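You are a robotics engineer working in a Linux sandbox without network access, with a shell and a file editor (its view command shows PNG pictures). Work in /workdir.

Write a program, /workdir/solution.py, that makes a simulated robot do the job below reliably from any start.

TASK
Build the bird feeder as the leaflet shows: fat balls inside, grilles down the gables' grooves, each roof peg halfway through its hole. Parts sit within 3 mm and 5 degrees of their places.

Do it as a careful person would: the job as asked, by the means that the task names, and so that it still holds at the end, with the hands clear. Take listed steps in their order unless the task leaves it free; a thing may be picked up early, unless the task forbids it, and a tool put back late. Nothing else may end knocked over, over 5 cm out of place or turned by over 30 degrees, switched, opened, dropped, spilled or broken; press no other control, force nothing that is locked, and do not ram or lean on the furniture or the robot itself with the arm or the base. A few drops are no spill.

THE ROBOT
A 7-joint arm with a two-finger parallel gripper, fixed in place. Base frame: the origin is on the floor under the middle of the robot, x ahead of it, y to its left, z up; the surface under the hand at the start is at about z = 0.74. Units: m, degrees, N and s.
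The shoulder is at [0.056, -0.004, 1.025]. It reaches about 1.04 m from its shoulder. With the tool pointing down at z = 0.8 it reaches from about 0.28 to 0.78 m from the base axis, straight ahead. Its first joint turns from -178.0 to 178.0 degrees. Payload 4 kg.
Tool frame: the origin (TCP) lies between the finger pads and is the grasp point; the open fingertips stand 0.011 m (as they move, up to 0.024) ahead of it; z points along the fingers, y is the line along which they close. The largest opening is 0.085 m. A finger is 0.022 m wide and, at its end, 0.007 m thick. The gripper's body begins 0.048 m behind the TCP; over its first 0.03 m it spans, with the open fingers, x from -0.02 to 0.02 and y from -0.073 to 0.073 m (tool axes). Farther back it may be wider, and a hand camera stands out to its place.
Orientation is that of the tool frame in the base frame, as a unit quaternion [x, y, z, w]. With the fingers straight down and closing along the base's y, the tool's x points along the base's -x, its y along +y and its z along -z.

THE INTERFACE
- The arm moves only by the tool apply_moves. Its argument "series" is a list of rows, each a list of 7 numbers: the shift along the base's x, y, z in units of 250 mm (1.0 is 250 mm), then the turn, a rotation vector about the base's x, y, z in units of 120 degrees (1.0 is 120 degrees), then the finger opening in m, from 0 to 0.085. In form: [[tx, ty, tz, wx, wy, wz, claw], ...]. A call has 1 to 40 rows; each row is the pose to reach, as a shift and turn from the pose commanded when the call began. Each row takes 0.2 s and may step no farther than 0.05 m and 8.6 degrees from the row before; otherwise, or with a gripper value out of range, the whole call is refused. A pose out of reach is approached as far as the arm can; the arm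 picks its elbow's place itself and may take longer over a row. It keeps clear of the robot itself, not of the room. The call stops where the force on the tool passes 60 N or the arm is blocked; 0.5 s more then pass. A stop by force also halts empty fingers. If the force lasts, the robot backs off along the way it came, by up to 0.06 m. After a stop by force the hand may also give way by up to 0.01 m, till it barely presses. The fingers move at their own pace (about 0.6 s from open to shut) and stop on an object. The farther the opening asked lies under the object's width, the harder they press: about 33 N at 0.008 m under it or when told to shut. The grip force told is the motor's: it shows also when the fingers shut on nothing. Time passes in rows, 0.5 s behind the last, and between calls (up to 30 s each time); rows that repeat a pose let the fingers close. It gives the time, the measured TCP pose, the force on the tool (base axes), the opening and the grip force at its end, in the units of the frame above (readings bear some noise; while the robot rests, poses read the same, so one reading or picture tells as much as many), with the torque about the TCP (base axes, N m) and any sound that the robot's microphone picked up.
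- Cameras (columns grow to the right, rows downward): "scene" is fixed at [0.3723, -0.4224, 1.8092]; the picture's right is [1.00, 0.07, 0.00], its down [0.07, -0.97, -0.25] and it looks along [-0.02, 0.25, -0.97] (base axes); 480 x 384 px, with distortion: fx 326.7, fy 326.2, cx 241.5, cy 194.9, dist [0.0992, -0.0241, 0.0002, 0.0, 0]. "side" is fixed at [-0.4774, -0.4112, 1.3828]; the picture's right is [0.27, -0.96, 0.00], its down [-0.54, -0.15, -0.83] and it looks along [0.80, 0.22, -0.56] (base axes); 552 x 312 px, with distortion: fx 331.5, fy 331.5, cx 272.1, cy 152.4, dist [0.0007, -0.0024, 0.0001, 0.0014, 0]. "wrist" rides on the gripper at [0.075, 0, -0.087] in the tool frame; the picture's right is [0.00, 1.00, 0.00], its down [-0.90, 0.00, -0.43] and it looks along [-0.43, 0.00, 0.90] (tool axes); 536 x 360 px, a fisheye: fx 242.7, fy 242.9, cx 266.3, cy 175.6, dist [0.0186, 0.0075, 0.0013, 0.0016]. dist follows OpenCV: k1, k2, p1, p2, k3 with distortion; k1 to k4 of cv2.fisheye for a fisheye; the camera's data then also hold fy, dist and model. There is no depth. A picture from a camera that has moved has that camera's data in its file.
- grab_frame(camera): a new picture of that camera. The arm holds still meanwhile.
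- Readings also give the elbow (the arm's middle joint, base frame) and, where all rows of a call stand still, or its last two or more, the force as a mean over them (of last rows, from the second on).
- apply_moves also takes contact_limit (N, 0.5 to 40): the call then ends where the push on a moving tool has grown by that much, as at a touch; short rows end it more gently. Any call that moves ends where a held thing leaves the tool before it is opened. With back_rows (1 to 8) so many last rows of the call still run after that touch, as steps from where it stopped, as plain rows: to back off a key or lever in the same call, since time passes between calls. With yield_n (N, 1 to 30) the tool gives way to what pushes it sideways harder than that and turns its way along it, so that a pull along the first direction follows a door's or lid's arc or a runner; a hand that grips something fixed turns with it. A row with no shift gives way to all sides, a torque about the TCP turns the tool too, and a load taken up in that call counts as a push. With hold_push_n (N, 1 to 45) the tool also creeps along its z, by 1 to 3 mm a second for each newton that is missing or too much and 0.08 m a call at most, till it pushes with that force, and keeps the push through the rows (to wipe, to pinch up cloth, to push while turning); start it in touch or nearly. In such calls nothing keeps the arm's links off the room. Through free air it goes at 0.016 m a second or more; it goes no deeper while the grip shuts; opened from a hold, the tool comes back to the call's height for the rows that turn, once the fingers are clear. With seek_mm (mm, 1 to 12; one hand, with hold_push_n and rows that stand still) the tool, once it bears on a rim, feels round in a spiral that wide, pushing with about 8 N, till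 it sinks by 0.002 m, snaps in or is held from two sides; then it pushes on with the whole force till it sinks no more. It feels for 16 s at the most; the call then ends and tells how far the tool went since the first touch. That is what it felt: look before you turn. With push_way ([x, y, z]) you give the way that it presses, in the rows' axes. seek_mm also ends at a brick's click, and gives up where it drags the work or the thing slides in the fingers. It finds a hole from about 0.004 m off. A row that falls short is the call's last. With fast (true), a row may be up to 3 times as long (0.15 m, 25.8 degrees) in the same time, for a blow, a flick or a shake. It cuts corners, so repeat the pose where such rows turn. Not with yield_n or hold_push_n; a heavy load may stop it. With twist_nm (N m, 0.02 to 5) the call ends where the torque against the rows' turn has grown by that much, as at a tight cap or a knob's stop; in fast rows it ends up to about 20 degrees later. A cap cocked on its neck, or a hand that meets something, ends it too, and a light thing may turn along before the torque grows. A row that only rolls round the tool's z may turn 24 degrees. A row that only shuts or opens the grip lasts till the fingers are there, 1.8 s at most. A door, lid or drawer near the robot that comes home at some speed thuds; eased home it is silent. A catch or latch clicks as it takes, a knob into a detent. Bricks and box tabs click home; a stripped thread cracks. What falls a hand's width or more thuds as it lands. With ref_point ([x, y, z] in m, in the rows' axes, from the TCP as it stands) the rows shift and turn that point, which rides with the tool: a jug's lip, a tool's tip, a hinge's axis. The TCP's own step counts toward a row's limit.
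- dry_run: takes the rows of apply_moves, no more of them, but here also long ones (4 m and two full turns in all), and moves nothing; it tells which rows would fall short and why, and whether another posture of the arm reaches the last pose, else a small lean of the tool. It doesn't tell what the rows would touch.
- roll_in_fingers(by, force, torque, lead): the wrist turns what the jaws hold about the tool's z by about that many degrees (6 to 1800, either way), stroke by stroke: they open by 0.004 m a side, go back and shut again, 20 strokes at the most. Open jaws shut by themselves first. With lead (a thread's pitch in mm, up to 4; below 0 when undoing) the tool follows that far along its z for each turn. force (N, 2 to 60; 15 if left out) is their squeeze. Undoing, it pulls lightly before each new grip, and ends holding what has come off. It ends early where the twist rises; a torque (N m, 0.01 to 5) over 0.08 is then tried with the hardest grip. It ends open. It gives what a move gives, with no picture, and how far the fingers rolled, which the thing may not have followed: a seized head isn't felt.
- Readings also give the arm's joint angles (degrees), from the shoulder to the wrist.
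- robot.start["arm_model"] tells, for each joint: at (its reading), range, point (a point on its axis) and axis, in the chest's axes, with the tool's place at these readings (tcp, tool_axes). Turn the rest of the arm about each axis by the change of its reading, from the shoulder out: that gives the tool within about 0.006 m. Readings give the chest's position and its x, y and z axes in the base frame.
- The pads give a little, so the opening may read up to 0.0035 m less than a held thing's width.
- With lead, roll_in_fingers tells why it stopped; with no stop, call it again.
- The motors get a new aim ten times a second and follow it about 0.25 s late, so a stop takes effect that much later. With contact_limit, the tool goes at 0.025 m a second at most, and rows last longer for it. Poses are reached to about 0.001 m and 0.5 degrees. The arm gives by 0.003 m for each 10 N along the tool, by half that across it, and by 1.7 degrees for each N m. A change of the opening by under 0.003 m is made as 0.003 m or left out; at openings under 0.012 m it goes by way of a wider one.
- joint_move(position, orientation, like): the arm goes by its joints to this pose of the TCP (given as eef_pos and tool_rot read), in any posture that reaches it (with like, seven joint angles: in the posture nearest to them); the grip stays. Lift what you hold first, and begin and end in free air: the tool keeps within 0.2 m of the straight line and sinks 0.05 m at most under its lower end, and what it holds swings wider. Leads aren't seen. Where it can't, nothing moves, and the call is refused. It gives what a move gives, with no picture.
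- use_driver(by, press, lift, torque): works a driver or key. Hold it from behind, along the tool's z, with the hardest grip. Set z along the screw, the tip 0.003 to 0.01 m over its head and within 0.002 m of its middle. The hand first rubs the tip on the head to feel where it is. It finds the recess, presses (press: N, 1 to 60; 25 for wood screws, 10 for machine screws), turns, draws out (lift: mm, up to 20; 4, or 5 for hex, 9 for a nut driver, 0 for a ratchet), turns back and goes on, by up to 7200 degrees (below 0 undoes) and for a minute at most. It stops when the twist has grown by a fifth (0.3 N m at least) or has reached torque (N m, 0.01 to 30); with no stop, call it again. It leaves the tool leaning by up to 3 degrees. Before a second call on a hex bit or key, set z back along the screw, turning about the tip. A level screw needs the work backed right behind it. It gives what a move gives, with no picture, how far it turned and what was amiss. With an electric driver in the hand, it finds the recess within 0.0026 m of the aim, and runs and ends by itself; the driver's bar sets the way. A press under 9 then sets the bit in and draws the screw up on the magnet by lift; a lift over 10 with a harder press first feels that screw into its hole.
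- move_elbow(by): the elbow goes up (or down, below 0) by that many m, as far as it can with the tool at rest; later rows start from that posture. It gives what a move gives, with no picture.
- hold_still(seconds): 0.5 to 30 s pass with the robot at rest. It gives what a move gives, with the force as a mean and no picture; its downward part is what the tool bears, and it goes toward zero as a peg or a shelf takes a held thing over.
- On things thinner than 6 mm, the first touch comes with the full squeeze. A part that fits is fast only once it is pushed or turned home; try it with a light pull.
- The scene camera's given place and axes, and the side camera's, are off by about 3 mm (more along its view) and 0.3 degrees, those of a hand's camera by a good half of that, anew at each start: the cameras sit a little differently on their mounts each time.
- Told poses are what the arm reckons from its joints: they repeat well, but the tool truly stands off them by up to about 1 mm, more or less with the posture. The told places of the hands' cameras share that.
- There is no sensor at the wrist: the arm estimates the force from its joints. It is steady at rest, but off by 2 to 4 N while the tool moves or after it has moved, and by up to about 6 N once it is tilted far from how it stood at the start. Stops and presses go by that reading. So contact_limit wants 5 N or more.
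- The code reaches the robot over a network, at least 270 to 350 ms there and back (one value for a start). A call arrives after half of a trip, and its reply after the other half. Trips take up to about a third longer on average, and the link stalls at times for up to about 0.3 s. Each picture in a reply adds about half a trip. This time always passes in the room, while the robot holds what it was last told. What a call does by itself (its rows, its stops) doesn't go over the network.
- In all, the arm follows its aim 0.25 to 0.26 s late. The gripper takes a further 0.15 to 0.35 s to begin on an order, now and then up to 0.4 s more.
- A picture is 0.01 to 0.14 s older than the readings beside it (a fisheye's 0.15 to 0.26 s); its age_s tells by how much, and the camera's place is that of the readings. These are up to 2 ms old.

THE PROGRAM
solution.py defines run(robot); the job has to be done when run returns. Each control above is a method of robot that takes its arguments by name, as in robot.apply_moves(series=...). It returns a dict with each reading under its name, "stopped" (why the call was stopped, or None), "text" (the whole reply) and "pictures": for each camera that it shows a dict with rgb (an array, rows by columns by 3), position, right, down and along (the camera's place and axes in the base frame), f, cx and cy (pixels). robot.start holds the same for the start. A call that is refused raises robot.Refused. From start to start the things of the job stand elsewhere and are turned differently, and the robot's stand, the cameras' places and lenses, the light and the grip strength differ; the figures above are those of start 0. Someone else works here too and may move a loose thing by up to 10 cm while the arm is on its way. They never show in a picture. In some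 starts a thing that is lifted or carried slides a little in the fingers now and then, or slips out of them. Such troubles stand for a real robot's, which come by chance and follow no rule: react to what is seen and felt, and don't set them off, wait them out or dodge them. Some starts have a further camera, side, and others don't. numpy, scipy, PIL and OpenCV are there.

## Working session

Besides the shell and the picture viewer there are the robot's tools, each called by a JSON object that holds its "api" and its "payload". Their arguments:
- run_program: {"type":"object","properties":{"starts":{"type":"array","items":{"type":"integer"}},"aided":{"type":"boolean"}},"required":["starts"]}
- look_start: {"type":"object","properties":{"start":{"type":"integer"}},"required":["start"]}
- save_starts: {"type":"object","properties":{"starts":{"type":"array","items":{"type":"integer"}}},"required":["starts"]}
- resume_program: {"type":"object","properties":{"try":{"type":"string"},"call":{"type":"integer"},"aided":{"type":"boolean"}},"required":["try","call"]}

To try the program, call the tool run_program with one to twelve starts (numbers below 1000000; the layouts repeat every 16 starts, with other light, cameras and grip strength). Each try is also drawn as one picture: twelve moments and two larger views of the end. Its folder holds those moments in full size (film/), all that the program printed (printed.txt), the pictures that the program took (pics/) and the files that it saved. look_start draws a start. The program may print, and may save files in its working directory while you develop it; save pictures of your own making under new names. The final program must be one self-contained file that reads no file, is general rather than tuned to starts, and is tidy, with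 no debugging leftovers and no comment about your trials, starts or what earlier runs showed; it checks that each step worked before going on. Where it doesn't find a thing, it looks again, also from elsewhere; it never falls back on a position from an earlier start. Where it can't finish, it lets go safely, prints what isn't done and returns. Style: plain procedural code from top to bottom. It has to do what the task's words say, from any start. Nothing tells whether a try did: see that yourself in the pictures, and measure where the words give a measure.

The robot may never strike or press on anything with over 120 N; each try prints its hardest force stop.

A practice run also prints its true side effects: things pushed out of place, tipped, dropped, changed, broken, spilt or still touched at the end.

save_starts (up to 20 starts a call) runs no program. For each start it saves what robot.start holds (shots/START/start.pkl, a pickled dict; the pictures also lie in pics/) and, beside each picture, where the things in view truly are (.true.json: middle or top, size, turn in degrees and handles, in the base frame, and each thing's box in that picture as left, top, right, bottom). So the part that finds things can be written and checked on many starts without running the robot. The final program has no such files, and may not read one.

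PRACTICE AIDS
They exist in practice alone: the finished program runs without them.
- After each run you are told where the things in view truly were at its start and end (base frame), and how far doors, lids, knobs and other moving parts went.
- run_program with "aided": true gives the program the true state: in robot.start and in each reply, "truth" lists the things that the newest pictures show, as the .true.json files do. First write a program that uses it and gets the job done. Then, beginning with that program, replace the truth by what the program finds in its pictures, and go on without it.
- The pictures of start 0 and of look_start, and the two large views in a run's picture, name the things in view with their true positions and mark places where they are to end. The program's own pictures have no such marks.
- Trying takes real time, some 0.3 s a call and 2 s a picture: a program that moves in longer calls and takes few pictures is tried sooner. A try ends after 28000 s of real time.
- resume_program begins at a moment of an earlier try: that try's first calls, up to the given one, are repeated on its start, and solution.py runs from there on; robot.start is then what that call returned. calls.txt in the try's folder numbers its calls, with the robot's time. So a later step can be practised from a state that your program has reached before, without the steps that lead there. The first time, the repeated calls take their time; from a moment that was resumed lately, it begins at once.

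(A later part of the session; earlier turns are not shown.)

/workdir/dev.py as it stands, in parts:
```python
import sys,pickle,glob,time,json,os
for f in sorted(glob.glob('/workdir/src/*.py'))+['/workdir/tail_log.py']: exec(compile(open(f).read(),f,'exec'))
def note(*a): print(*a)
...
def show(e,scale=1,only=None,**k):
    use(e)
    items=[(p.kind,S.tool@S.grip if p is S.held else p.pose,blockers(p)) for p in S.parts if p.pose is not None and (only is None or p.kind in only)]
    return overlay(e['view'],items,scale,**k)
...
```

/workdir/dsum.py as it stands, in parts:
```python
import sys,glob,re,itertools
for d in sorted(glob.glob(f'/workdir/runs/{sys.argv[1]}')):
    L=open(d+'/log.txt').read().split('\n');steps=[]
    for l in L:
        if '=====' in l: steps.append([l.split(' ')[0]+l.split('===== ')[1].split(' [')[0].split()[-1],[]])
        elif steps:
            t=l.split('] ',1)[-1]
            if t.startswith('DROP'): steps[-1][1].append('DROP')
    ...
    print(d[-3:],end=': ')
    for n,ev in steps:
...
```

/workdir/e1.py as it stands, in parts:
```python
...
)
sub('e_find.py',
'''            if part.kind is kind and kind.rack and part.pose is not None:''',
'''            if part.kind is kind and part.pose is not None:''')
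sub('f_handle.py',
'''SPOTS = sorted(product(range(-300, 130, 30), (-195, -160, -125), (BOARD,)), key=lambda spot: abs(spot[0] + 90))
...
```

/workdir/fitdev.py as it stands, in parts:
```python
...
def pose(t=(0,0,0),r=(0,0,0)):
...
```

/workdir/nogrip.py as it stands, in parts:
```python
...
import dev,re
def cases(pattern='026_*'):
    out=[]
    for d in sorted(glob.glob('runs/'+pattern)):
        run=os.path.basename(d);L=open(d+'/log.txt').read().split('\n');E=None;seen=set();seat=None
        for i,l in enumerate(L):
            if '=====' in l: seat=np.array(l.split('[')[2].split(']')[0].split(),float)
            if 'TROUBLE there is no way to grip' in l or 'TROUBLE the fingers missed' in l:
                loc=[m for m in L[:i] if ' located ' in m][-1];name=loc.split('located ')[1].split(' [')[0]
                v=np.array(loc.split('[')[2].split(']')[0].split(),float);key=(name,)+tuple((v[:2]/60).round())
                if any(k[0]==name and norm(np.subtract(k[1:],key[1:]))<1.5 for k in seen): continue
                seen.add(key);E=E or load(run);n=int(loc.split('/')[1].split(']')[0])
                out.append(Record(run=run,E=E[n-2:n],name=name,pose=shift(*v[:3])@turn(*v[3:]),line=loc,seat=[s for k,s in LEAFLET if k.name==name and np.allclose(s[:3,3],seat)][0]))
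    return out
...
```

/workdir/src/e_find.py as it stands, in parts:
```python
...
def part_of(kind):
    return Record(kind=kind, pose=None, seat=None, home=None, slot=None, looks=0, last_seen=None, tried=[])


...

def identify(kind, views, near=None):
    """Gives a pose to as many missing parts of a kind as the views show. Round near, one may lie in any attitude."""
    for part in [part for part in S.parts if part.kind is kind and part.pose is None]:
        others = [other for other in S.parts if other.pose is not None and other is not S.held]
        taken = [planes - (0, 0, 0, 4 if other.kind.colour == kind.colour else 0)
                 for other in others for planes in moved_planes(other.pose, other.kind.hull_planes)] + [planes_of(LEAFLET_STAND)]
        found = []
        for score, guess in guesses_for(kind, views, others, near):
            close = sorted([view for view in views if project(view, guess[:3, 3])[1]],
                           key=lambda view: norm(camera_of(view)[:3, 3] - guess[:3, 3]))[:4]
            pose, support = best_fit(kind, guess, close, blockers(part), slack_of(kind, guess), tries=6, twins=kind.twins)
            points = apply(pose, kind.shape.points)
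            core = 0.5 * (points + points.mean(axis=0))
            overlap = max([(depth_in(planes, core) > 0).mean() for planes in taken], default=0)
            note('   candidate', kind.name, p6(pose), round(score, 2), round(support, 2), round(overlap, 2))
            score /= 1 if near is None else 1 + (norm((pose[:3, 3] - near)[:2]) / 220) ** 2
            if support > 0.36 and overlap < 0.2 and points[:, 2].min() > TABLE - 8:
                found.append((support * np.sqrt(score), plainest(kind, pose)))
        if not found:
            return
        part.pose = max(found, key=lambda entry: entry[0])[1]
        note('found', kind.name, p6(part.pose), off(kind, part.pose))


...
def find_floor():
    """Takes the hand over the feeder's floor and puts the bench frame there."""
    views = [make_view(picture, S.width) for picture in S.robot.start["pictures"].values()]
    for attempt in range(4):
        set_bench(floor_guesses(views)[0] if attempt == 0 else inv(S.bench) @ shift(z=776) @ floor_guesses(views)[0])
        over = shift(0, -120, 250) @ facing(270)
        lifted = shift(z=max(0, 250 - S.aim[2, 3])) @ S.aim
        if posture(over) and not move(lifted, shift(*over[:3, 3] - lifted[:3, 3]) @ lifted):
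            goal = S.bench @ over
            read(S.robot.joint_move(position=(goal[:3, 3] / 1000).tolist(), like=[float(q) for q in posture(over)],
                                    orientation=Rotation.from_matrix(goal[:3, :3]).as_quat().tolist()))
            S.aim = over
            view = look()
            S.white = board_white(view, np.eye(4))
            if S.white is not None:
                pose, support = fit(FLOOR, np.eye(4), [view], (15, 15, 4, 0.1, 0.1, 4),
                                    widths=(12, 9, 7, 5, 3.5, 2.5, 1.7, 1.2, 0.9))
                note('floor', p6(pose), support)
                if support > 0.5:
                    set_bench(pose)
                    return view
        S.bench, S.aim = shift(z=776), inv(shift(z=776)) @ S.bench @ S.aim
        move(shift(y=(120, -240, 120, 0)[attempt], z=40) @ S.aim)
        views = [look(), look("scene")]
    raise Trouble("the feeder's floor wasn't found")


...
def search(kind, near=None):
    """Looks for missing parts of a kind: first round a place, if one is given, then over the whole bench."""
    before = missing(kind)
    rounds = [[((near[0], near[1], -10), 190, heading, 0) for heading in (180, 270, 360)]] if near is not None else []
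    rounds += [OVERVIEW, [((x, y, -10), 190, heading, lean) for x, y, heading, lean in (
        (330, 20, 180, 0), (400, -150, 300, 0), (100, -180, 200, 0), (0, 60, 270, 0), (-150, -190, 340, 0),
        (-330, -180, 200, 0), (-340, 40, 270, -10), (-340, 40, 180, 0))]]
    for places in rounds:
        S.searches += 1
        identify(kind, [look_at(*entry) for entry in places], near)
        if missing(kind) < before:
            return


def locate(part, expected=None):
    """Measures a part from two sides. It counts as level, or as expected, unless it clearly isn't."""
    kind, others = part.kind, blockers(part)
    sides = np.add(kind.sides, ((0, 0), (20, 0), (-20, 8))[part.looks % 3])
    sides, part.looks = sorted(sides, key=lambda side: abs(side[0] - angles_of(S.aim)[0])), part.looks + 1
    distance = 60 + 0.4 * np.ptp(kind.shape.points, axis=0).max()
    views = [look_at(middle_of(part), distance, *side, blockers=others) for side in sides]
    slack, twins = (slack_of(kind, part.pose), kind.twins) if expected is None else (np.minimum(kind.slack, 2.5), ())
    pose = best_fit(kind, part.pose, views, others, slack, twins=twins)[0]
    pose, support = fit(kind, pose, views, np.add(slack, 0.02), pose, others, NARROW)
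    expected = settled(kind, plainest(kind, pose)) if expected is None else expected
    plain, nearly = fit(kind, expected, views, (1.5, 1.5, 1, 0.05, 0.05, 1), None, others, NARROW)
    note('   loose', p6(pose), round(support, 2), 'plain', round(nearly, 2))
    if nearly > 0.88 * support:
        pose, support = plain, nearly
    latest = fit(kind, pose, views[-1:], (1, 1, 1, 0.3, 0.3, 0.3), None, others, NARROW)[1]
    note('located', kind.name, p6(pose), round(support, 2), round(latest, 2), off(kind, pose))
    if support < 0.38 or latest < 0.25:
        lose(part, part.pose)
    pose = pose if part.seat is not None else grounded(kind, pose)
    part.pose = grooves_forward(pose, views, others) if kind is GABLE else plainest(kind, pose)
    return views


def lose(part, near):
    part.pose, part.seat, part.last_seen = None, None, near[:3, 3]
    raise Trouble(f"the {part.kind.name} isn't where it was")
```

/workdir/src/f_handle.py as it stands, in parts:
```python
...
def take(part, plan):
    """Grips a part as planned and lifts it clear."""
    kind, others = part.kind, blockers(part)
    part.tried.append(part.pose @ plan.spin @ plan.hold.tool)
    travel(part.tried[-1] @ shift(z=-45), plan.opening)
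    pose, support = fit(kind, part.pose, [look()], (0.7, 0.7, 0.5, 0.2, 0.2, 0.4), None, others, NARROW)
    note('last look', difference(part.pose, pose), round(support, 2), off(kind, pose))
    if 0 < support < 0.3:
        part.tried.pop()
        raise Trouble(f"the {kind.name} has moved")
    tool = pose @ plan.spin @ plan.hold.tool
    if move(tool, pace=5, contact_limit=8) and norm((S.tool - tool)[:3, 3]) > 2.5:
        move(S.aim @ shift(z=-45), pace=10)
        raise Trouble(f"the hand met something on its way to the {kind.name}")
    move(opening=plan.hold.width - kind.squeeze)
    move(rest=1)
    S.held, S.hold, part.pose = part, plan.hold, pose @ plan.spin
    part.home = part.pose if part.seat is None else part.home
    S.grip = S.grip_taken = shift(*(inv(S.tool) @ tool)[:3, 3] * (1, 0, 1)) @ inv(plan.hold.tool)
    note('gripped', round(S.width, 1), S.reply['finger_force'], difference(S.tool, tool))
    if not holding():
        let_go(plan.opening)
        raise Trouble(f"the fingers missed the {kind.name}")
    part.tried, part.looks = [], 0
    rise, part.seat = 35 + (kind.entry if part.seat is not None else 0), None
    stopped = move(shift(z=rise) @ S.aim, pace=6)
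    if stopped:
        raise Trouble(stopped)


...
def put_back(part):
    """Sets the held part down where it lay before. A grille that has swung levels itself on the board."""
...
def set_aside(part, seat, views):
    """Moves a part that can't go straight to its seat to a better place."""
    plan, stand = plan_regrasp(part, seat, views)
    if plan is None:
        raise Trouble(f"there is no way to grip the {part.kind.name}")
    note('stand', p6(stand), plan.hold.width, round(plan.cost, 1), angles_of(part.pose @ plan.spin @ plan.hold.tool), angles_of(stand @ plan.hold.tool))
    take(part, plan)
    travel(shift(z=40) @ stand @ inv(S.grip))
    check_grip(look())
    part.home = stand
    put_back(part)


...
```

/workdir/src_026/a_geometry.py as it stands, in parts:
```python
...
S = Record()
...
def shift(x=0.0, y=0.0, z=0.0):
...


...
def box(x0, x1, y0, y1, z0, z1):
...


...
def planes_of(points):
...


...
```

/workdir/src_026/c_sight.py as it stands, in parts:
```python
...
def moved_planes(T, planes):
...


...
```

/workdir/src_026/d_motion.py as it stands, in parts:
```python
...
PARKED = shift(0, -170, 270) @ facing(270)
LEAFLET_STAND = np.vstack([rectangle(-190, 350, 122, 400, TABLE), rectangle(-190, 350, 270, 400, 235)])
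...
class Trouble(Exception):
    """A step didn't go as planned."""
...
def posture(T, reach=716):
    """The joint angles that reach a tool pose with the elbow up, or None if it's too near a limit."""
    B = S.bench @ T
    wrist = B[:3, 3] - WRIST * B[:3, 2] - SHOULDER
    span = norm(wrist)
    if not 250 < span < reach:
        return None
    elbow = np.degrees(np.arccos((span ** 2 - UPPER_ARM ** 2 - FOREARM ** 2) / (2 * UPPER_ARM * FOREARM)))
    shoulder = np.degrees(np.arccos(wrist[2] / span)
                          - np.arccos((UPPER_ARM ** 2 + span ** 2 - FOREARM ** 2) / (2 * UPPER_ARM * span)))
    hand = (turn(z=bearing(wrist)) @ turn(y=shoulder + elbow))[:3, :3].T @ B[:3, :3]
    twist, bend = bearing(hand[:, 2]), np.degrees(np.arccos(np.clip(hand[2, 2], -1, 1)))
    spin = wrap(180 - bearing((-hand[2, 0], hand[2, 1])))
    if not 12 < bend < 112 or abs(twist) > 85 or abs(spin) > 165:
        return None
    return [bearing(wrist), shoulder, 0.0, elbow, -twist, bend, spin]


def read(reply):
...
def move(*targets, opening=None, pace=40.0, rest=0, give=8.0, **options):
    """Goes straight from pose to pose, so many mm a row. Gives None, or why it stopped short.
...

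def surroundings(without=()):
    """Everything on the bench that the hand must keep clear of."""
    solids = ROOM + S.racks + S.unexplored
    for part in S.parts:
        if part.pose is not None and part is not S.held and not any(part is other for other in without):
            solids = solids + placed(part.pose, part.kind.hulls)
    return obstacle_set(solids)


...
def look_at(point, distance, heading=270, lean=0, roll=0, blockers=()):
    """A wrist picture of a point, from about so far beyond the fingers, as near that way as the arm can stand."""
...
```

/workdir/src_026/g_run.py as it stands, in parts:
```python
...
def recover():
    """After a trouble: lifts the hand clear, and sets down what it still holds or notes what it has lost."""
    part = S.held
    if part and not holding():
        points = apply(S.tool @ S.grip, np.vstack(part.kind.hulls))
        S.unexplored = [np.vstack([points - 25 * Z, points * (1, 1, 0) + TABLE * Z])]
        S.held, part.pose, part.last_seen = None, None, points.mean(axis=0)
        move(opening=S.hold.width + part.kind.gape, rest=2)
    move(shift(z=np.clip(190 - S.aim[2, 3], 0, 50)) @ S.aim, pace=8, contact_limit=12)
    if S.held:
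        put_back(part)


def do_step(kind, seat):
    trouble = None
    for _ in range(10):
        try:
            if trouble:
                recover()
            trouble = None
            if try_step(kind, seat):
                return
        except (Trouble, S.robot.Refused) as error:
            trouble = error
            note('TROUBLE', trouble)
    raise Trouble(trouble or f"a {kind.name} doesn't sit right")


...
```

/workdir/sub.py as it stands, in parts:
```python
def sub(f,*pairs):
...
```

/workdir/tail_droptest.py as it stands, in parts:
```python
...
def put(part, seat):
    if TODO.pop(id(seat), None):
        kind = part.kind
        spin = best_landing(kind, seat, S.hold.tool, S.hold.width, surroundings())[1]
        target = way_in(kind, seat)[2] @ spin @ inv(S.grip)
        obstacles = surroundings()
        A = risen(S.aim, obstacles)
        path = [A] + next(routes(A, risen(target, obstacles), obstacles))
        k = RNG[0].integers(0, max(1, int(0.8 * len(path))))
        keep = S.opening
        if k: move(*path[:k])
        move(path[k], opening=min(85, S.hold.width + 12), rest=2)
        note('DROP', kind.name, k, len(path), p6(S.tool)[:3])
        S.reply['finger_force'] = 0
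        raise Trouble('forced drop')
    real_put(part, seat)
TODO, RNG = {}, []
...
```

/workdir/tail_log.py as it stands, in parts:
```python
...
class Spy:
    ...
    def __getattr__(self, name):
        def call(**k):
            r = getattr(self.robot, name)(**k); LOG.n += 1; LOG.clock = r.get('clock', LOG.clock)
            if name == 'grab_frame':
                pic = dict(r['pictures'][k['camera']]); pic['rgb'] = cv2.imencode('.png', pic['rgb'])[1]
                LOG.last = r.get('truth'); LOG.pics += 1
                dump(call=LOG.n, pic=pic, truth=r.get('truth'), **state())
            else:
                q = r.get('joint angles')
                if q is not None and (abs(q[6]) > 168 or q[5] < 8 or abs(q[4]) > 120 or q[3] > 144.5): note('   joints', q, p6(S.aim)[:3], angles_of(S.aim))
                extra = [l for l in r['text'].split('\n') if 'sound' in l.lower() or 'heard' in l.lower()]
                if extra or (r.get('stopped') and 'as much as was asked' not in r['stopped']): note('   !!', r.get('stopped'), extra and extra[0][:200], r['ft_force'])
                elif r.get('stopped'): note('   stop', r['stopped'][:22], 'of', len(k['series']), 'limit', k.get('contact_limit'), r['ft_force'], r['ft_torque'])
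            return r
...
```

```bash
cd /workdir; cat > e2.py <<'E'
from sub import sub
sub('d_motion.py','abs(twist) > 85 or','abs(twist) > max(85, 45 + bend) or',
'''def surroundings(without=()):''','''def swing_to(T):
    """Goes by the joints to a pose in free air, and so into the usual posture."""
    goal = S.bench @ T
    read(S.robot.joint_move(position=(goal[:3, 3] / 1000).tolist(), like=[float(q) for q in posture(T)],
                            orientation=Rotation.from_matrix(goal[:3, :3]).as_quat().tolist()))
    S.aim = T


def surroundings(without=()):''')
sub('e_find.py',
'''            goal = S.bench @ over
            read(S.robot.joint_move(position=(goal[:3, 3] / 1000).tolist(), like=[float(q) for q in posture(over)],
                                    orientation=Rotation.from_matrix(goal[:3, :3]).as_quat().tolist()))
            S.aim = over
''','''            swing_to(over)
''',
'''def identify(kind, views, near=None):
    """Gives a pose to as many missing parts of a kind as the views show. Round near, one may lie in any attitude."""''',
'''def occupied(kind, others):
    """The planes of all the room in which a part of a kind can't be. Pockets in the floor are left free."""
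    taken = [planes_of(points) for points in S.racks + [LEAFLET_STAND, box(kind.reach, 900, -300, 400, -100, 200)]]
    for other in others:
        grow = -6 if other is S.floor else 4 * (other.kind.colour == kind.colour)
        taken += [planes - (0, 0, 0, grow) for planes in moved_planes(other.pose, other.kind.hull_planes)]
    return taken


def identify(kind, views, near=None, enough=0.36):
    """Gives a pose to as many missing parts of a kind as the views show. Round near, one may lie in any attitude."""''',
'''        taken = [planes - (0, 0, 0, 4 if other.kind.colour == kind.colour else 0)
                 for other in others for planes in moved_planes(other.pose, other.kind.hull_planes)] + [planes_of(LEAFLET_STAND)]
        found = []
''','''        taken, found = occupied(kind, others), []
''',
'''            if support > 0.36 and overlap''','''            score *= 0.3 ** sum(norm((pose - doubted)[:3, 3]) < 15 for doubted in part.doubted)
            if support > enough and overlap''',
'last_seen=None, tried=[])','last_seen=None, tried=[], doubted=[])',
'''    for places in rounds:
        S.searches += 1
        identify(kind, [look_at(*entry) for entry in places], near)''',
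'''    for places, enough in zip(rounds, (0.52, 0.45, 0.36)[-len(rounds):]):
        S.searches += 1
        identify(kind, [look_at(*entry) for entry in places], near, enough)''',
'''        lose(part, part.pose)
''','''        lose(part, f"the {kind.name} isn't where it was")
''',
'''def lose(part, near):
    part.pose, part.seat, part.last_seen = None, None, near[:3, 3]
    raise Trouble(f"the {part.kind.name} isn't where it was")''',
'''def lose(part, why):
    """Gives up a part's pose, so that it is looked for anew."""
    part.doubted.append(part.pose)
    part.pose, part.seat, part.last_seen = None, None, part.pose[:3, 3]
    raise Trouble(why)''')
sub('f_handle.py',
'''        raise Trouble(f"the fingers missed the {kind.name}")''',
'''        lose(part, f"the fingers missed the {kind.name}")''',
'''    if plan is None:
        raise Trouble(f"there is no way to grip the {part.kind.name}")''',
'''    if plan is None and part.looks % 3 == 0:
        lose(part, f"there is no way to grip the {part.kind.name}")
    if plan is None:
        raise Trouble(f"there is no way to grip the {part.kind.name}")''',
'part.tried, part.looks = [], 0','part.tried, part.doubted, part.looks = [], [], 0')
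sub('g_run.py','''    if S.held:
        put_back(part)
''','''    if S.reply["joint angles"][1] < -15 and not move(shift(z=PARKED[2, 3] - S.aim[2, 3]) @ S.aim):
        swing_to(PARKED)
    if S.held:
        put_back(part)
''','for _ in range(10):','for _ in range(14):')
E
python e2.py; python t_why3.py | grep -v "gap\|stand \[\|>>"; python - <<'E'
s=open('/workdir/tail_droptest.py').read()
s=s.replace("k = RNG[0].integers(0, max(1, int(0.8 * len(path))))","k = RNG[0].integers(0, max(1, int(0.6 * len(path)))) * (RNG[0].random() < 0.55)")
s=s[:s.index('PLANS = ')]+"PLANS = [((0, 1), (0, 1))]\n"
open('/workdir/tail_droptest.py','w').write(s)
s=open('/workdir/tail_log.py').read()
s=s.replace("if q is not None and (abs(q[6]) > 168","if q is not None and (q[1] < -8 or abs(q[2]) > 85 or abs(q[6]) > 168")
open('/workdir/tail_log.py','w').write(s)
E
python build.py log droptest
```

```text
regrasp 303 6 15 42
[[   0.      0.44    0.9  -213.78]
 [  -1.      0.      0.   -123.61]
 [   0.     -0.9     0.44    2.3 ]
 [   0.      0.      0.      1.  ]]
[-213.78 -123.61    2.3    49.72   49.88   79.82] [  76.07 -378.43  249.  ]
1780 lines
```

{"api": "run_program", "payload": {"starts": [800,801,802,803,804,805,806,807,808,809,810,811], "aided": true}}

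```text
start 800: the program ran to its end; ended at 558 s after 215 calls; force stops 0; side effects: none; picture: runs/027_start800/film.png
truly, at the start (base frame, m): green gable middle [0.651, -0.12, 0.832], turned -135.0 degrees; wire grille middle [0.565, -0.072, 0.792], turned -135.0 degrees; short roof peg middle [0.242, -0.246, 0.767], turned -135.0 degrees; long perch middle [0.357, -0.131, 0.767], turned -135.0 degrees; sunflower seed cup middle [0.675, -0.055, 0.767], turned -81.0 degrees; green gable middle [0.601, -0.17, 0.832], turned 45.0 degrees; wire grille middle [0.526, -0.033, 0.792], turned -135.0 degrees; short roof peg middle [0.21, -0.214, 0.767], turned -135.0 degrees; long perch middle [0.325, -0.099, 0.767], turned -135.0 degrees; peanut cup middle [0.4, 0.03, 0.767], turned 1.0 degrees; fat ball middle [0.152, -0.279, 0.781], turned -135.0 degrees; fat ball middle [0.063, -0.31, 0.776], turned 135.0 degrees; fat ball middle [-0.01, -0.402, 0.776], turned 77.0 degrees; red feeder roof middle [0.194, -0.477, 0.78], turned -45.0 degrees; feeder floor middle [0.396, -0.29, 0.776], turned -135.0 degrees; joinery board middle [0.357, -0.251, 0.759], turned -135.0 degrees
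truly, at the end (base frame, m): green gable middle [0.711, -0.269, 0.748], turned 91.0 degrees; wire grille middle [0.565, -0.072, 0.792], turned -135.0 degrees; short roof peg middle [0.242, -0.246, 0.767], turned -135.0 degrees; long perch middle [0.357, -0.131, 0.767], turned -135.0 degrees; sunflower seed cup middle [0.675, -0.055, 0.767], turned -81.0 degrees; green gable middle [0.458, -0.228, 0.838], turned 45.0 degrees; wire grille middle [0.526, -0.033, 0.792], turned -135.0 degrees; short roof peg middle [0.21, -0.214, 0.767], turned -135.0 degrees; long perch middle [0.325, -0.099, 0.767], turned -135.0 degrees; peanut cup middle [0.4, 0.03, 0.767], turned 1.0 degrees; fat ball middle [0.152, -0.279, 0.781], turned -135.0 degrees; fat ball middle [0.063, -0.31, 0.776], turned 135.0 degrees; fat ball middle [-0.01, -0.402, 0.776], turned 77.0 degrees; red feeder roof middle [0.194, -0.477, 0.78], turned -45.0 degrees; joinery board middle [0.357, -0.251, 0.759], turned -135.0 degrees; feeder floor middle [0.396, -0.29, 0.776], turned -135.0 degrees

start 801: the program ran to its end; ended at 347 s after 157 calls; force stops 0; side effects: none; picture: runs/027_start801/film.png
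truly, at the start (base frame, m): green gable middle [0.651, -0.12, 0.832], turned -135.0 degrees; wire grille middle [0.565, -0.071, 0.792], turned -135.0 degrees; short roof peg middle [0.242, -0.246, 0.767], turned -135.0 degrees; long perch middle [0.357, -0.131, 0.767], turned -135.0 degrees; sunflower seed cup middle [0.52, 0.087, 0.767], turned 69.0 degrees; green gable middle [0.601, -0.17, 0.832], turned 45.0 degrees; wire grille middle [0.526, -0.033, 0.792], turned -135.0 degrees; short roof peg middle [0.21, -0.214, 0.767], turned -135.0 degrees; long perch middle [0.325, -0.099, 0.767], turned -135.0 degrees; peanut cup middle [0.455, 0.049, 0.767], turned 136.0 degrees; fat ball middle [0.152, -0.279, 0.781], turned -135.0 degrees; fat ball middle [0.095, -0.336, 0.781], turned -135.0 degrees; fat ball middle [0.0, -0.41, 0.776], turned -168.0 degrees; red feeder roof middle [0.194, -0.477, 0.78], turned -45.0 degrees; feeder floor middle [0.396, -0.29, 0.776], turned -135.0 degrees; joinery board middle [0.357, -0.251, 0.759], turned -135.0 degrees
truly, at the end (base frame, m): green gable middle [0.334, -0.353, 0.838], turned -135.0 degrees; wire grille middle [0.565, -0.071, 0.792], turned -135.0 degrees; short roof peg middle [0.242, -0.246, 0.767], turned -135.0 degrees; long perch middle [0.357, -0.131, 0.767], turned -135.0 degrees; sunflower seed cup middle [0.52, 0.087, 0.767], turned 69.0 degrees; green gable middle [0.459, -0.228, 0.838], turned 45.0 degrees; wire grille middle [0.526, -0.033, 0.792], turned -135.0 degrees; short roof peg middle [0.21, -0.214, 0.767], turned -135.0 degrees; long perch middle [0.325, -0.099, 0.767], turned -135.0 degrees; peanut cup middle [0.455, 0.049, 0.767], turned 136.0 degrees; fat ball middle [0.152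, -0.279, 0.781], turned -135.0 degrees; fat ball middle [0.095, -0.336, 0.781], turned -135.0 degrees; fat ball middle [0.0, -0.41, 0.776], turned -168.0 degrees; red feeder roof middle [0.194, -0.477, 0.78], turned -45.0 degrees; joinery board middle [0.357, -0.251, 0.759], turned -135.0 degrees; feeder floor middle [0.396, -0.29, 0.776], turned -135.0 degrees

start 802: the program ran to its end; ended at 453 s after 191 calls; force stops 0; side effects: none; picture: runs/027_start802/film.png
truly, at the start (base frame, m): green gable middle [0.595, 0.425, 0.832], turned -90.0 degrees; wire grille middle [0.5, 0.399, 0.792], turned -90.0 degrees; short roof peg middle [0.395, 0.047, 0.767], turned -90.0 degrees; long perch middle [0.395, 0.21, 0.767], turned -90.0 degrees; sunflower seed cup middle [0.294, 0.234, 0.761], turned -163.0 degrees; green gable middle [0.595, 0.355, 0.832], turned 90.0 degrees; wire grille middle [0.445, 0.399, 0.792], turned -90.0 degrees; short roof peg middle [0.35, 0.047, 0.767], turned -90.0 degrees; long perch middle [0.35, 0.21, 0.767], turned -90.0 degrees; peanut cup middle [0.366, 0.408, 0.767], turned 151.0 degrees; fat ball middle [0.355, -0.04, 0.781], turned -90.0 degrees; fat ball middle [0.355, -0.12, 0.781], turned -90.0 degrees; fat ball middle [0.36, -0.295, 0.764], turned 37.0 degrees; red feeder roof middle [0.539, -0.174, 0.78], turned 167.0 degrees; joinery board middle [0.48, 0.125, 0.759], turned -90.0 degrees; feeder floor middle [0.535, 0.125, 0.776], turned -90.0 degrees
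truly, at the end (base frame, m): green gable middle [0.535, 0.037, 0.838], turned -90.0 degrees; wire grille middle [0.5, 0.399, 0.792], turned -90.0 degrees; short roof peg middle [0.395, 0.047, 0.767], turned -90.0 degrees; long perch middle [0.395, 0.21, 0.767], turned -90.0 degrees; sunflower seed cup middle [0.293, 0.234, 0.761], turned -163.0 degrees; green gable middle [0.535, 0.213, 0.838], turned 90.0 degrees; wire grille middle [0.445, 0.399, 0.792], turned -90.0 degrees; short roof peg middle [0.35, 0.047, 0.767], turned -90.0 degrees; long perch middle [0.35, 0.21, 0.767], turned -90.0 degrees; peanut cup middle [0.366, 0.408, 0.767], turned 151.0 degrees; fat ball middle [0.355, -0.04, 0.781], turned -90.0 degrees; fat ball middle [0.355, -0.12, 0.781], turned -90.0 degrees; fat ball middle [0.36, -0.295, 0.764], turned 37.0 degrees; red feeder roof middle [0.539, -0.174, 0.78], turned 167.0 degrees; joinery board middle [0.48, 0.125, 0.759], turned -90.0 degrees; feeder floor middle [0.535, 0.125, 0.776], turned -90.0 degrees

start 803: the program ran to its end; ended at 344 s after 154 calls; force stops 0; side effects: none; picture: runs/027_start803/film.png
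truly, at the start (base frame, m): green gable middle [0.757, -0.014, 0.832], turned -135.0 degrees; wire grille middle [0.671, 0.035, 0.792], turned -135.0 degrees; short roof peg middle [0.348, -0.14, 0.767], turned -135.0 degrees; long perch middle [0.463, -0.025, 0.767], turned -135.0 degrees; sunflower seed cup middle [0.613, 0.118, 0.767], turned 169.0 degrees; green gable middle [0.707, -0.064, 0.832], turned 45.0 degrees; wire grille middle [0.632, 0.073, 0.792], turned -135.0 degrees; short roof peg middle [0.316, -0.108, 0.767], turned -135.0 degrees; long perch middle [0.431, 0.007, 0.767], turned -135.0 degrees; peanut cup middle [0.422, 0.072, 0.762], turned -63.0 degrees; fat ball middle [0.258, -0.173, 0.781], turned -135.0 degrees; fat ball middle [0.201, -0.23, 0.781], turned -135.0 degrees; fat ball middle [0.081, -0.355, 0.764], turned -54.0 degrees; red feeder roof middle [0.3, -0.371, 0.78], turned -45.0 degrees; feeder floor middle [0.502, -0.184, 0.776], turned -135.0 degrees; joinery board middle [0.463, -0.145, 0.759], turned -135.0 degrees
truly, at the end (base frame, m): green gable middle [0.439, -0.246, 0.838], turned -135.0 degrees; wire grille middle [0.671, 0.035, 0.792], turned -135.0 degrees; short roof peg middle [0.348, -0.14, 0.767], turned -135.0 degrees; long perch middle [0.463, -0.025, 0.767], turned -135.0 degrees; sunflower seed cup middle [0.613, 0.118, 0.767], turned 169.0 degrees; green gable middle [0.564, -0.121, 0.838], turned 45.0 degrees; wire grille middle [0.632, 0.073, 0.792], turned -135.0 degrees; short roof peg middle [0.316, -0.108, 0.767], turned -135.0 degrees; long perch middle [0.431, 0.007, 0.767], turned -135.0 degrees; peanut cup middle [0.422, 0.072, 0.762], turned -63.0 degrees; fat ball middle [0.258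, -0.173, 0.781], turned -135.0 degrees; fat ball middle [0.201, -0.23, 0.781], turned -135.0 degrees; fat ball middle [0.081, -0.355, 0.764], turned -54.0 degrees; red feeder roof middle [0.3, -0.371, 0.78], turned -45.0 degrees; joinery board middle [0.463, -0.145, 0.759], turned -135.0 degrees; feeder floor middle [0.502, -0.184, 0.776], turned -135.0 degrees

start 804: the program ran to its end; ended at 1849 s after 612 calls; force stops 0; side effects: none; picture: runs/027_start804/film.png
truly, at the start (base frame, m): green gable middle [0.792, -0.12, 0.832], turned -135.0 degrees; wire grille middle [0.706, -0.072, 0.792], turned -135.0 degrees; short roof peg middle [0.383, -0.246, 0.767], turned -135.0 degrees; long perch middle [0.498, -0.131, 0.767], turned -135.0 degrees; sunflower seed cup middle [0.699, 0.095, 0.761], turned 47.0 degrees; green gable middle [0.742, -0.17, 0.832], turned 45.0 degrees; wire grille middle [0.668, -0.033, 0.792], turned -135.0 degrees; short roof peg middle [0.351, -0.214, 0.767], turned -135.0 degrees; long perch middle [0.467, -0.099, 0.767], turned -135.0 degrees; peanut cup middle [0.574, 0.017, 0.767], turned -21.0 degrees; fat ball middle [0.293, -0.279, 0.781], turned -135.0 degrees; fat ball middle [0.216, -0.3, 0.776], turned 124.0 degrees; fat ball middle [0.135, -0.482, 0.764], turned -107.0 degrees; red feeder roof middle [0.306, -0.48, 0.78], turned 42.0 degrees
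truly, at the end (base frame, m): green gable middle [0.777, -0.327, 0.785], turned -133.0 degrees; wire grille middle [0.706, -0.072, 0.792], turned -135.0 degrees; short roof peg middle [0.383, -0.246, 0.767], turned -135.0 degrees; long perch middle [0.498, -0.131, 0.767], turned -135.0 degrees; sunflower seed cup middle [0.699, 0.095, 0.761], turned 47.0 degrees; green gable middle [0.6, -0.228, 0.838], turned 45.0 degrees; wire grille middle [0.668, -0.033, 0.792], turned -135.0 degrees; short roof peg middle [0.351, -0.214, 0.767], turned -135.0 degrees; long perch middle [0.467, -0.099, 0.767], turned -135.0 degrees; peanut cup middle [0.574, 0.017, 0.767], turned -21.0 degrees; fat ball middle [0.293, -0.279, 0.781], turned -135.0 degrees; fat ball middle [0.216, -0.3, 0.776], turned 124.0 degrees; fat ball middle [0.135, -0.482, 0.764], turned -107.0 degrees; red feeder roof middle [0.306, -0.48, 0.78], turned 42.0 degrees; joinery board middle [0.499, -0.251, 0.759], turned -135.0 degrees; feeder floor middle [0.538, -0.29, 0.776], turned -135.0 degrees

start 805: the program ran to its end; ended at 812 s after 306 calls; force stops 0; side effects: none; picture: runs/027_start805/film.png
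truly, at the start (base frame, m): green gable middle [0.495, 0.375, 0.832], turned -90.0 degrees; wire grille middle [0.4, 0.349, 0.792], turned -90.0 degrees; short roof peg middle [0.295, -0.003, 0.767], turned -90.0 degrees; long perch middle [0.295, 0.16, 0.767], turned -90.0 degrees; sunflower seed cup middle [0.265, 0.455, 0.763], turned 133.0 degrees; green gable middle [0.495, 0.305, 0.832], turned 90.0 degrees; wire grille middle [0.345, 0.349, 0.792], turned -90.0 degrees; short roof peg middle [0.25, -0.003, 0.767], turned -90.0 degrees; long perch middle [0.25, 0.16, 0.767], turned -90.0 degrees; peanut cup middle [0.177, 0.298, 0.76], turned 102.0 degrees; fat ball middle [0.255, -0.09, 0.781], turned -90.0 degrees; fat ball middle [0.218, -0.283, 0.776], turned 29.0 degrees; fat ball middle [0.39, -0.319, 0.764], turned 8.0 degrees; red feeder roof middle [0.425, -0.2, 0.78], turned 0.0 degrees; bird feeder leaflet middle [0.669, -0.037, 0.873], turned -91.0 degrees; feeder floor middle [0.435, 0.075, 0.776], turned -90.0 degrees
truly, at the end (base frame, m): green gable middle [0.594, 0.24, 0.756], turned 0.0 degrees; wire grille middle [0.4, 0.349, 0.792], turned -90.0 degrees; short roof peg middle [0.295, -0.003, 0.767], turned -90.0 degrees; long perch middle [0.295, 0.16, 0.767], turned -90.0 degrees; sunflower seed cup middle [0.265, 0.456, 0.763], turned 132.0 degrees; green gable middle [0.436, -0.013, 0.838], turned -90.0 degrees; wire grille middle [0.345, 0.349, 0.792], turned -90.0 degrees; short roof peg middle [0.25, -0.003, 0.767], turned -90.0 degrees; long perch middle [0.25, 0.16, 0.767], turned -90.0 degrees; peanut cup middle [0.177, 0.298, 0.76], turned 102.0 degrees; fat ball middle [0.255, -0.09, 0.781], turned -90.0 degrees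; fat ball middle [0.218, -0.283, 0.776], turned 29.0 degrees; fat ball middle [0.39, -0.319, 0.764], turned 8.0 degrees; red feeder roof middle [0.425, -0.2, 0.78], turned 0.0 degrees; joinery board middle [0.38, 0.075, 0.759], turned -90.0 degrees; feeder floor middle [0.435, 0.075, 0.776], turned -90.0 degrees

start 806: the program ran to its end; ended at 541 s after 206 calls; force stops 0; side effects: none; picture: runs/027_start806/film.png
truly, at the start (base frame, m): green gable middle [0.686, -0.085, 0.832], turned -135.0 degrees; wire grille middle [0.6, -0.036, 0.792], turned -135.0 degrees; short roof peg middle [0.277, -0.211, 0.767], turned -135.0 degrees; long perch middle [0.392, -0.096, 0.767], turned -135.0 degrees; sunflower seed cup middle [0.715, 0.008, 0.761], turned -92.0 degrees; green gable middle [0.636, -0.134, 0.832], turned 45.0 degrees; wire grille middle [0.561, 0.003, 0.792], turned -135.0 degrees; short roof peg middle [0.245, -0.179, 0.767], turned -135.0 degrees; long perch middle [0.361, -0.064, 0.767], turned -135.0 degrees; peanut cup middle [0.499, 0.008, 0.767], turned -68.0 degrees; fat ball middle [0.187, -0.244, 0.781], turned -135.0 degrees; fat ball middle [0.131, -0.301, 0.781], turned -135.0 degrees; fat ball middle [-0.054, -0.399, 0.764], turned -164.0 degrees; red feeder roof middle [0.23, -0.442, 0.78], turned -45.0 degrees; feeder floor middle [0.431, -0.255, 0.776], turned -135.0 degrees; joinery board middle [0.393, -0.216, 0.759], turned -135.0 degrees
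truly, at the end (base frame, m): green gable middle [0.625, -0.269, 0.81], turned -72.0 degrees; wire grille middle [0.6, -0.036, 0.792], turned -135.0 degrees; short roof peg middle [0.277, -0.211, 0.767], turned -135.0 degrees; long perch middle [0.392, -0.096, 0.767], turned -135.0 degrees; sunflower seed cup middle [0.715, 0.008, 0.761], turned -92.0 degrees; green gable middle [0.494, -0.193, 0.838], turned 45.0 degrees; wire grille middle [0.561, 0.003, 0.792], turned -135.0 degrees; short roof peg middle [0.245, -0.179, 0.767], turned -135.0 degrees; long perch middle [0.361, -0.064, 0.767], turned -135.0 degrees; peanut cup middle [0.499, 0.008, 0.767], turned -68.0 degrees; fat ball middle [0.187, -0.244, 0.781], turned -135.0 degrees; fat ball middle [0.131, -0.301, 0.781], turned -135.0 degrees; fat ball middle [-0.054, -0.399, 0.764], turned -164.0 degrees; red feeder roof middle [0.23, -0.442, 0.78], turned -45.0 degrees; joinery board middle [0.393, -0.216, 0.759], turned -135.0 degrees; feeder floor middle [0.431, -0.255, 0.776], turned -135.0 degrees

start 807: the program ran to its end; ended at 370 s after 158 calls; force stops 0; side effects: none; picture: runs/027_start807/film.png
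truly, at the start (base frame, m): green gable middle [0.65, -0.191, 0.832], turned -135.0 degrees; wire grille middle [0.565, -0.142, 0.792], turned -135.0 degrees; short roof peg middle [0.242, -0.317, 0.767], turned -135.0 degrees; long perch middle [0.357, -0.202, 0.767], turned -135.0 degrees; sunflower seed cup middle [0.453, 0.002, 0.767], turned -42.0 degrees; green gable middle [0.601, -0.241, 0.832], turned 45.0 degrees; wire grille middle [0.526, -0.103, 0.792], turned -135.0 degrees; short roof peg middle [0.21, -0.285, 0.767], turned -135.0 degrees; long perch middle [0.325, -0.17, 0.767], turned -135.0 degrees; peanut cup middle [0.267, -0.15, 0.761], turned 173.0 degrees; fat ball middle [-0.047, -0.483, 0.764], turned 113.0 degrees; fat ball middle [0.095, -0.407, 0.781], turned -135.0 degrees; fat ball middle [0.039, -0.463, 0.781], turned -135.0 degrees; red feeder roof middle [0.194, -0.548, 0.78], turned -45.0 degrees; joinery board middle [0.357, -0.322, 0.759], turned -135.0 degrees; feeder floor middle [0.396, -0.361, 0.776], turned -135.0 degrees
truly, at the end (base frame, m): green gable middle [0.334, -0.423, 0.838], turned -135.0 degrees; wire grille middle [0.565, -0.142, 0.792], turned -135.0 degrees; short roof peg middle [0.242, -0.317, 0.767], turned -135.0 degrees; long perch middle [0.357, -0.202, 0.767], turned -135.0 degrees; sunflower seed cup middle [0.453, 0.002, 0.767], turned -42.0 degrees; green gable middle [0.459, -0.298, 0.838], turned 45.0 degrees; wire grille middle [0.526, -0.103, 0.792], turned -135.0 degrees; short roof peg middle [0.21, -0.285, 0.767], turned -135.0 degrees; long perch middle [0.325, -0.17, 0.767], turned -135.0 degrees; peanut cup middle [0.267, -0.15, 0.761], turned 173.0 degrees; fat ball middle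 [-0.047, -0.483, 0.764], turned 113.0 degrees; fat ball middle [0.095, -0.407, 0.781], turned -135.0 degrees; fat ball middle [0.039, -0.463, 0.781], turned -135.0 degrees; red feeder roof middle [0.194, -0.548, 0.78], turned -45.0 degrees; joinery board middle [0.357, -0.322, 0.759], turned -135.0 degrees; feeder floor middle [0.396, -0.361, 0.776], turned -135.0 degrees

start 808: the program ran to its end; ended at 1809 s after 612 calls; force stops 0; side effects: none; picture: runs/027_start808/film.png
truly, at the start (base frame, m): green gable middle [0.827, -0.085, 0.832], turned -135.0 degrees; wire grille middle [0.742, -0.036, 0.792], turned -135.0 degrees; short roof peg middle [0.419, -0.211, 0.767], turned -135.0 degrees; long perch middle [0.534, -0.095, 0.767], turned -135.0 degrees; sunflower seed cup middle [0.865, -0.009, 0.763], turned 136.0 degrees; green gable middle [0.778, -0.134, 0.832], turned 45.0 degrees; wire grille middle [0.703, 0.003, 0.792], turned -135.0 degrees; short roof peg middle [0.387, -0.179, 0.767], turned -135.0 degrees; long perch middle [0.502, -0.064, 0.767], turned -135.0 degrees; peanut cup middle [0.512, 0.024, 0.761], turned 27.0 degrees; fat ball middle [0.329, -0.244, 0.781], turned -135.0 degrees; fat ball middle [0.272, -0.301, 0.781], turned -135.0 degrees; fat ball middle [0.199, -0.397, 0.776], turned 41.0 degrees; red feeder roof middle [0.371, -0.442, 0.78], turned -45.0 degrees; pepper shaker middle [0.134, -0.46, 0.769], turned -135.0 degrees; boiled egg middle [0.198, -0.523, 0.772], turned -135.0 degrees
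truly, at the end (base frame, m): green gable middle [0.796, -0.282, 0.785], turned -137.0 degrees; wire grille middle [0.742, -0.036, 0.792], turned -135.0 degrees; short roof peg middle [0.419, -0.211, 0.767], turned -135.0 degrees; long perch middle [0.534, -0.095, 0.767], turned -135.0 degrees; sunflower seed cup middle [0.866, -0.009, 0.763], turned 136.0 degrees; green gable middle [0.635, -0.193, 0.838], turned 45.0 degrees; wire grille middle [0.703, 0.003, 0.792], turned -135.0 degrees; short roof peg middle [0.387, -0.179, 0.767], turned -135.0 degrees; long perch middle [0.502, -0.064, 0.767], turned -135.0 degrees; peanut cup middle [0.512, 0.024, 0.761], turned 27.0 degrees; fat ball middle [0.329, -0.244, 0.781], turned -135.0 degrees; fat ball middle [0.272, -0.301, 0.781], turned -135.0 degrees; fat ball middle [0.199, -0.397, 0.776], turned 41.0 degrees; red feeder roof middle [0.371, -0.442, 0.78], turned -45.0 degrees; joinery board middle [0.534, -0.216, 0.759], turned -135.0 degrees; feeder floor middle [0.573, -0.255, 0.776], turned -135.0 degrees

start 809: the program ran to its end; ended at 362 s after 158 calls; force stops 0; side effects: none; picture: runs/027_start809/film.png
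truly, at the start (base frame, m): green gable middle [0.595, 0.375, 0.832], turned -90.0 degrees; wire grille middle [0.5, 0.349, 0.792], turned -90.0 degrees; short roof peg middle [0.395, -0.003, 0.767], turned -90.0 degrees; long perch middle [0.395, 0.16, 0.767], turned -90.0 degrees; sunflower seed cup middle [0.3, 0.441, 0.763], turned -91.0 degrees; green gable middle [0.595, 0.305, 0.832], turned 90.0 degrees; wire grille middle [0.445, 0.349, 0.792], turned -90.0 degrees; short roof peg middle [0.35, -0.003, 0.767], turned -90.0 degrees; long perch middle [0.35, 0.16, 0.767], turned -90.0 degrees; peanut cup middle [0.296, 0.124, 0.761], turned 171.0 degrees; fat ball middle [0.355, -0.09, 0.781], turned -90.0 degrees; fat ball middle [0.31, -0.159, 0.776], turned 101.0 degrees; fat ball middle [0.302, -0.333, 0.764], turned 123.0 degrees; red feeder roof middle [0.482, -0.237, 0.78], turned -5.0 degrees; joinery board middle [0.48, 0.075, 0.759], turned -90.0 degrees; feeder floor middle [0.535, 0.075, 0.776], turned -90.0 degrees
truly, at the end (base frame, m): green gable middle [0.535, -0.012, 0.838], turned -90.0 degrees; wire grille middle [0.5, 0.349, 0.792], turned -90.0 degrees; short roof peg middle [0.395, -0.003, 0.767], turned -90.0 degrees; long perch middle [0.395, 0.16, 0.767], turned -90.0 degrees; sunflower seed cup middle [0.301, 0.443, 0.762], turned -92.0 degrees; green gable middle [0.535, 0.163, 0.838], turned 90.0 degrees; wire grille middle [0.445, 0.349, 0.792], turned -90.0 degrees; short roof peg middle [0.35, -0.003, 0.767], turned -90.0 degrees; long perch middle [0.35, 0.16, 0.767], turned -90.0 degrees; peanut cup middle [0.295, 0.124, 0.761], turned 170.0 degrees; fat ball middle [0.355, -0.09, 0.781], turned -90.0 degrees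; fat ball middle [0.31, -0.159, 0.776], turned 101.0 degrees; fat ball middle [0.302, -0.333, 0.764], turned 123.0 degrees; red feeder roof middle [0.482, -0.237, 0.78], turned -5.0 degrees; joinery board middle [0.48, 0.075, 0.759], turned -90.0 degrees; feeder floor middle [0.535, 0.075, 0.776], turned -90.0 degrees

start 810: the program ran to its end; ended at 311 s after 130 calls; force stops 0; side effects: none; picture: runs/027_start810/film.png
truly, at the start (base frame, m): green gable middle [0.545, 0.375, 0.832], turned -90.0 degrees; wire grille middle [0.45, 0.349, 0.792], turned -90.0 degrees; short roof peg middle [0.345, -0.003, 0.767], turned -90.0 degrees; long perch middle [0.345, 0.16, 0.767], turned -90.0 degrees; sunflower seed cup middle [0.297, 0.429, 0.767], turned 94.0 degrees; green gable middle [0.545, 0.305, 0.832], turned 90.0 degrees; wire grille middle [0.395, 0.349, 0.792], turned -90.0 degrees; short roof peg middle [0.3, -0.003, 0.767], turned -90.0 degrees; long perch middle [0.3, 0.16, 0.767], turned -90.0 degrees; peanut cup middle [0.235, 0.155, 0.755], turned 166.0 degrees; fat ball middle [0.305, -0.09, 0.781], turned -90.0 degrees; fat ball middle [0.305, -0.17, 0.781], turned -90.0 degrees; fat ball middle [0.242, -0.375, 0.764], turned -104.0 degrees; red feeder roof middle [0.475, -0.2, 0.78], turned 0.0 degrees
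truly, at the end (base frame, m): green gable middle [0.485, -0.013, 0.838], turned -90.0 degrees; wire grille middle [0.45, 0.349, 0.792], turned -90.0 degrees; short roof peg middle [0.345, -0.003, 0.767], turned -90.0 degrees; long perch middle [0.345, 0.16, 0.767], turned -90.0 degrees; sunflower seed cup middle [0.297, 0.429, 0.767], turned 94.0 degrees; green gable middle [0.485, 0.163, 0.838], turned 90.0 degrees; wire grille middle [0.395, 0.349, 0.792], turned -90.0 degrees; short roof peg middle [0.3, -0.003, 0.767], turned -90.0 degrees; long perch middle [0.3, 0.16, 0.767], turned -90.0 degrees; peanut cup middle [0.235, 0.155, 0.755], turned 166.0 degrees; fat ball middle [0.305, -0.09, 0.781], turned -90.0 degrees; fat ball middle [0.305, -0.17, 0.781], turned -90.0 degrees; fat ball middle [0.242, -0.375, 0.764], turned -104.0 degrees; red feeder roof middle [0.475, -0.2, 0.78], turned 0.0 degrees; joinery board middle [0.43, 0.075, 0.759], turned -90.0 degrees; feeder floor middle [0.485, 0.075, 0.776], turned -90.0 degrees

start 811: the program ran to its end; ended at 545 s after 240 calls; force stops 0; side effects: none; picture: runs/027_start811/film.png
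truly, at the start (base frame, m): green gable middle [0.495, 0.425, 0.832], turned -90.0 degrees; wire grille middle [0.4, 0.399, 0.792], turned -90.0 degrees; short roof peg middle [0.295, 0.047, 0.767], turned -90.0 degrees; long perch middle [0.295, 0.21, 0.767], turned -90.0 degrees; sunflower seed cup middle [0.199, 0.437, 0.762], turned -119.0 degrees; green gable middle [0.495, 0.355, 0.832], turned 90.0 degrees; wire grille middle [0.345, 0.399, 0.792], turned -90.0 degrees; short roof peg middle [0.25, 0.047, 0.767], turned -90.0 degrees; long perch middle [0.25, 0.21, 0.767], turned -90.0 degrees; peanut cup middle [0.453, 0.475, 0.767], turned -21.0 degrees; fat ball middle [0.255, -0.04, 0.781], turned -90.0 degrees; fat ball middle [0.255, -0.12, 0.781], turned -90.0 degrees; fat ball middle [0.193, -0.251, 0.764], turned -35.0 degrees; red feeder roof middle [0.425, -0.15, 0.78], turned 0.0 degrees; joinery board middle [0.38, 0.125, 0.759], turned -90.0 degrees; feeder floor middle [0.435, 0.125, 0.776], turned -90.0 degrees
truly, at the end (base frame, m): green gable middle [0.435, 0.037, 0.838], turned -90.0 degrees; wire grille middle [0.4, 0.399, 0.792], turned -90.0 degrees; short roof peg middle [0.295, 0.047, 0.767], turned -90.0 degrees; long perch middle [0.295, 0.21, 0.767], turned -90.0 degrees; sunflower seed cup middle [0.199, 0.437, 0.762], turned -119.0 degrees; green gable middle [0.435, 0.213, 0.838], turned 90.0 degrees; wire grille middle [0.345, 0.399, 0.792], turned -90.0 degrees; short roof peg middle [0.25, 0.047, 0.767], turned -90.0 degrees; long perch middle [0.25, 0.21, 0.767], turned -90.0 degrees; peanut cup middle [0.453, 0.475, 0.767], turned -21.0 degrees; fat ball middle [0.255, -0.04, 0.781], turned -90.0 degrees; fat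 ball middle [0.255, -0.12, 0.781], turned -90.0 degrees; fat ball middle [0.193, -0.251, 0.764], turned -35.0 degrees; red feeder roof middle [0.425, -0.15, 0.78], turned 0.0 degrees; joinery board middle [0.38, 0.125, 0.759], turned -90.0 degrees; feeder floor middle [0.435, 0.125, 0.776], turned -90.0 degrees
```

```bash
cd /workdir; python dsum.py '027*' | cut -c1-250; sed -i "s/def cases(pattern='026_\*')/def cases(pattern=os.environ.get('RUNS','026_*'))/" nogrip.py; RUNS='027_*' python nogrip.py | cut -c1-170
```

```text
800: [27/13]gable DROP,found(t65)
     [89/27]gable DROP,found(t90),there is no way to gripx3,found(t90),there is no way to gripx3,found(t90),there is no way to gripx3,found(t90),there is no way to gripx3,found(t90),there is no way to grip,FAILED
     
801: [27/13]gable DROP,found(t0)
     [93/27]gable DROP,found(t0)
     
802: [27/13]gable DROP,found(t0)
     [80/27]gable DROP,found(t0)
     
803: [27/13]gable DROP,found(t0)
     [85/27]gable DROP,found(t0)
     
804: [27/13]gable DROP,found(t0)
     [76/27]gable DROP,a  wasn't foundx13,FAILED
     
805: [27/13]gable DROP,found(t0)
     [121/28]gable DROP,a  wasn't foundx2,found(t95),isn't where it was,found(t0)
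     
806: [27/13]gable DROP,found(t0)
     [80/27]gable DROP,found(t52),there is no way to gripx3,found(t52),there is no way to gripx3,found(t52),there is no way to gripx3,found(t52),there is no way to gripx3,found(t52),there is no way to grip,FAILED
     
807: [27/13]gable DROP,found(t0)
     [81/27]gable DROP,found(t0)
     
808: [27/13]gable DROP,found(t0)
     [76/27]gable DROP,a  wasn't foundx13,FAILED
     
809: [27/13]gable DROP,found(t66)
     [93/27]gable DROP,found(t0)
     
810: [27/13]gable DROP,found(t0)
     [77/27]gable DROP,found(t0)
     
811: [27/13]gable DROP,found(t0)
     [118/28]gable DROP,found(t0),arm fell shortx3,stopped in row 6: held thi,found(t0)
     
0 800 gable [-229.  143.  -28.  -64.  -73.  -62.] takes 0 stands 44 0.53 0.58 vs truth [7.9 -63.3 63.] yaw 160 tilt 
1 806 gable [-162.  112.   -5.  -60.  -17. -114.] takes 0 stands 42 0.79 0.79 vs truth [-36. -33. 23.9] yaw 180 tilt
```

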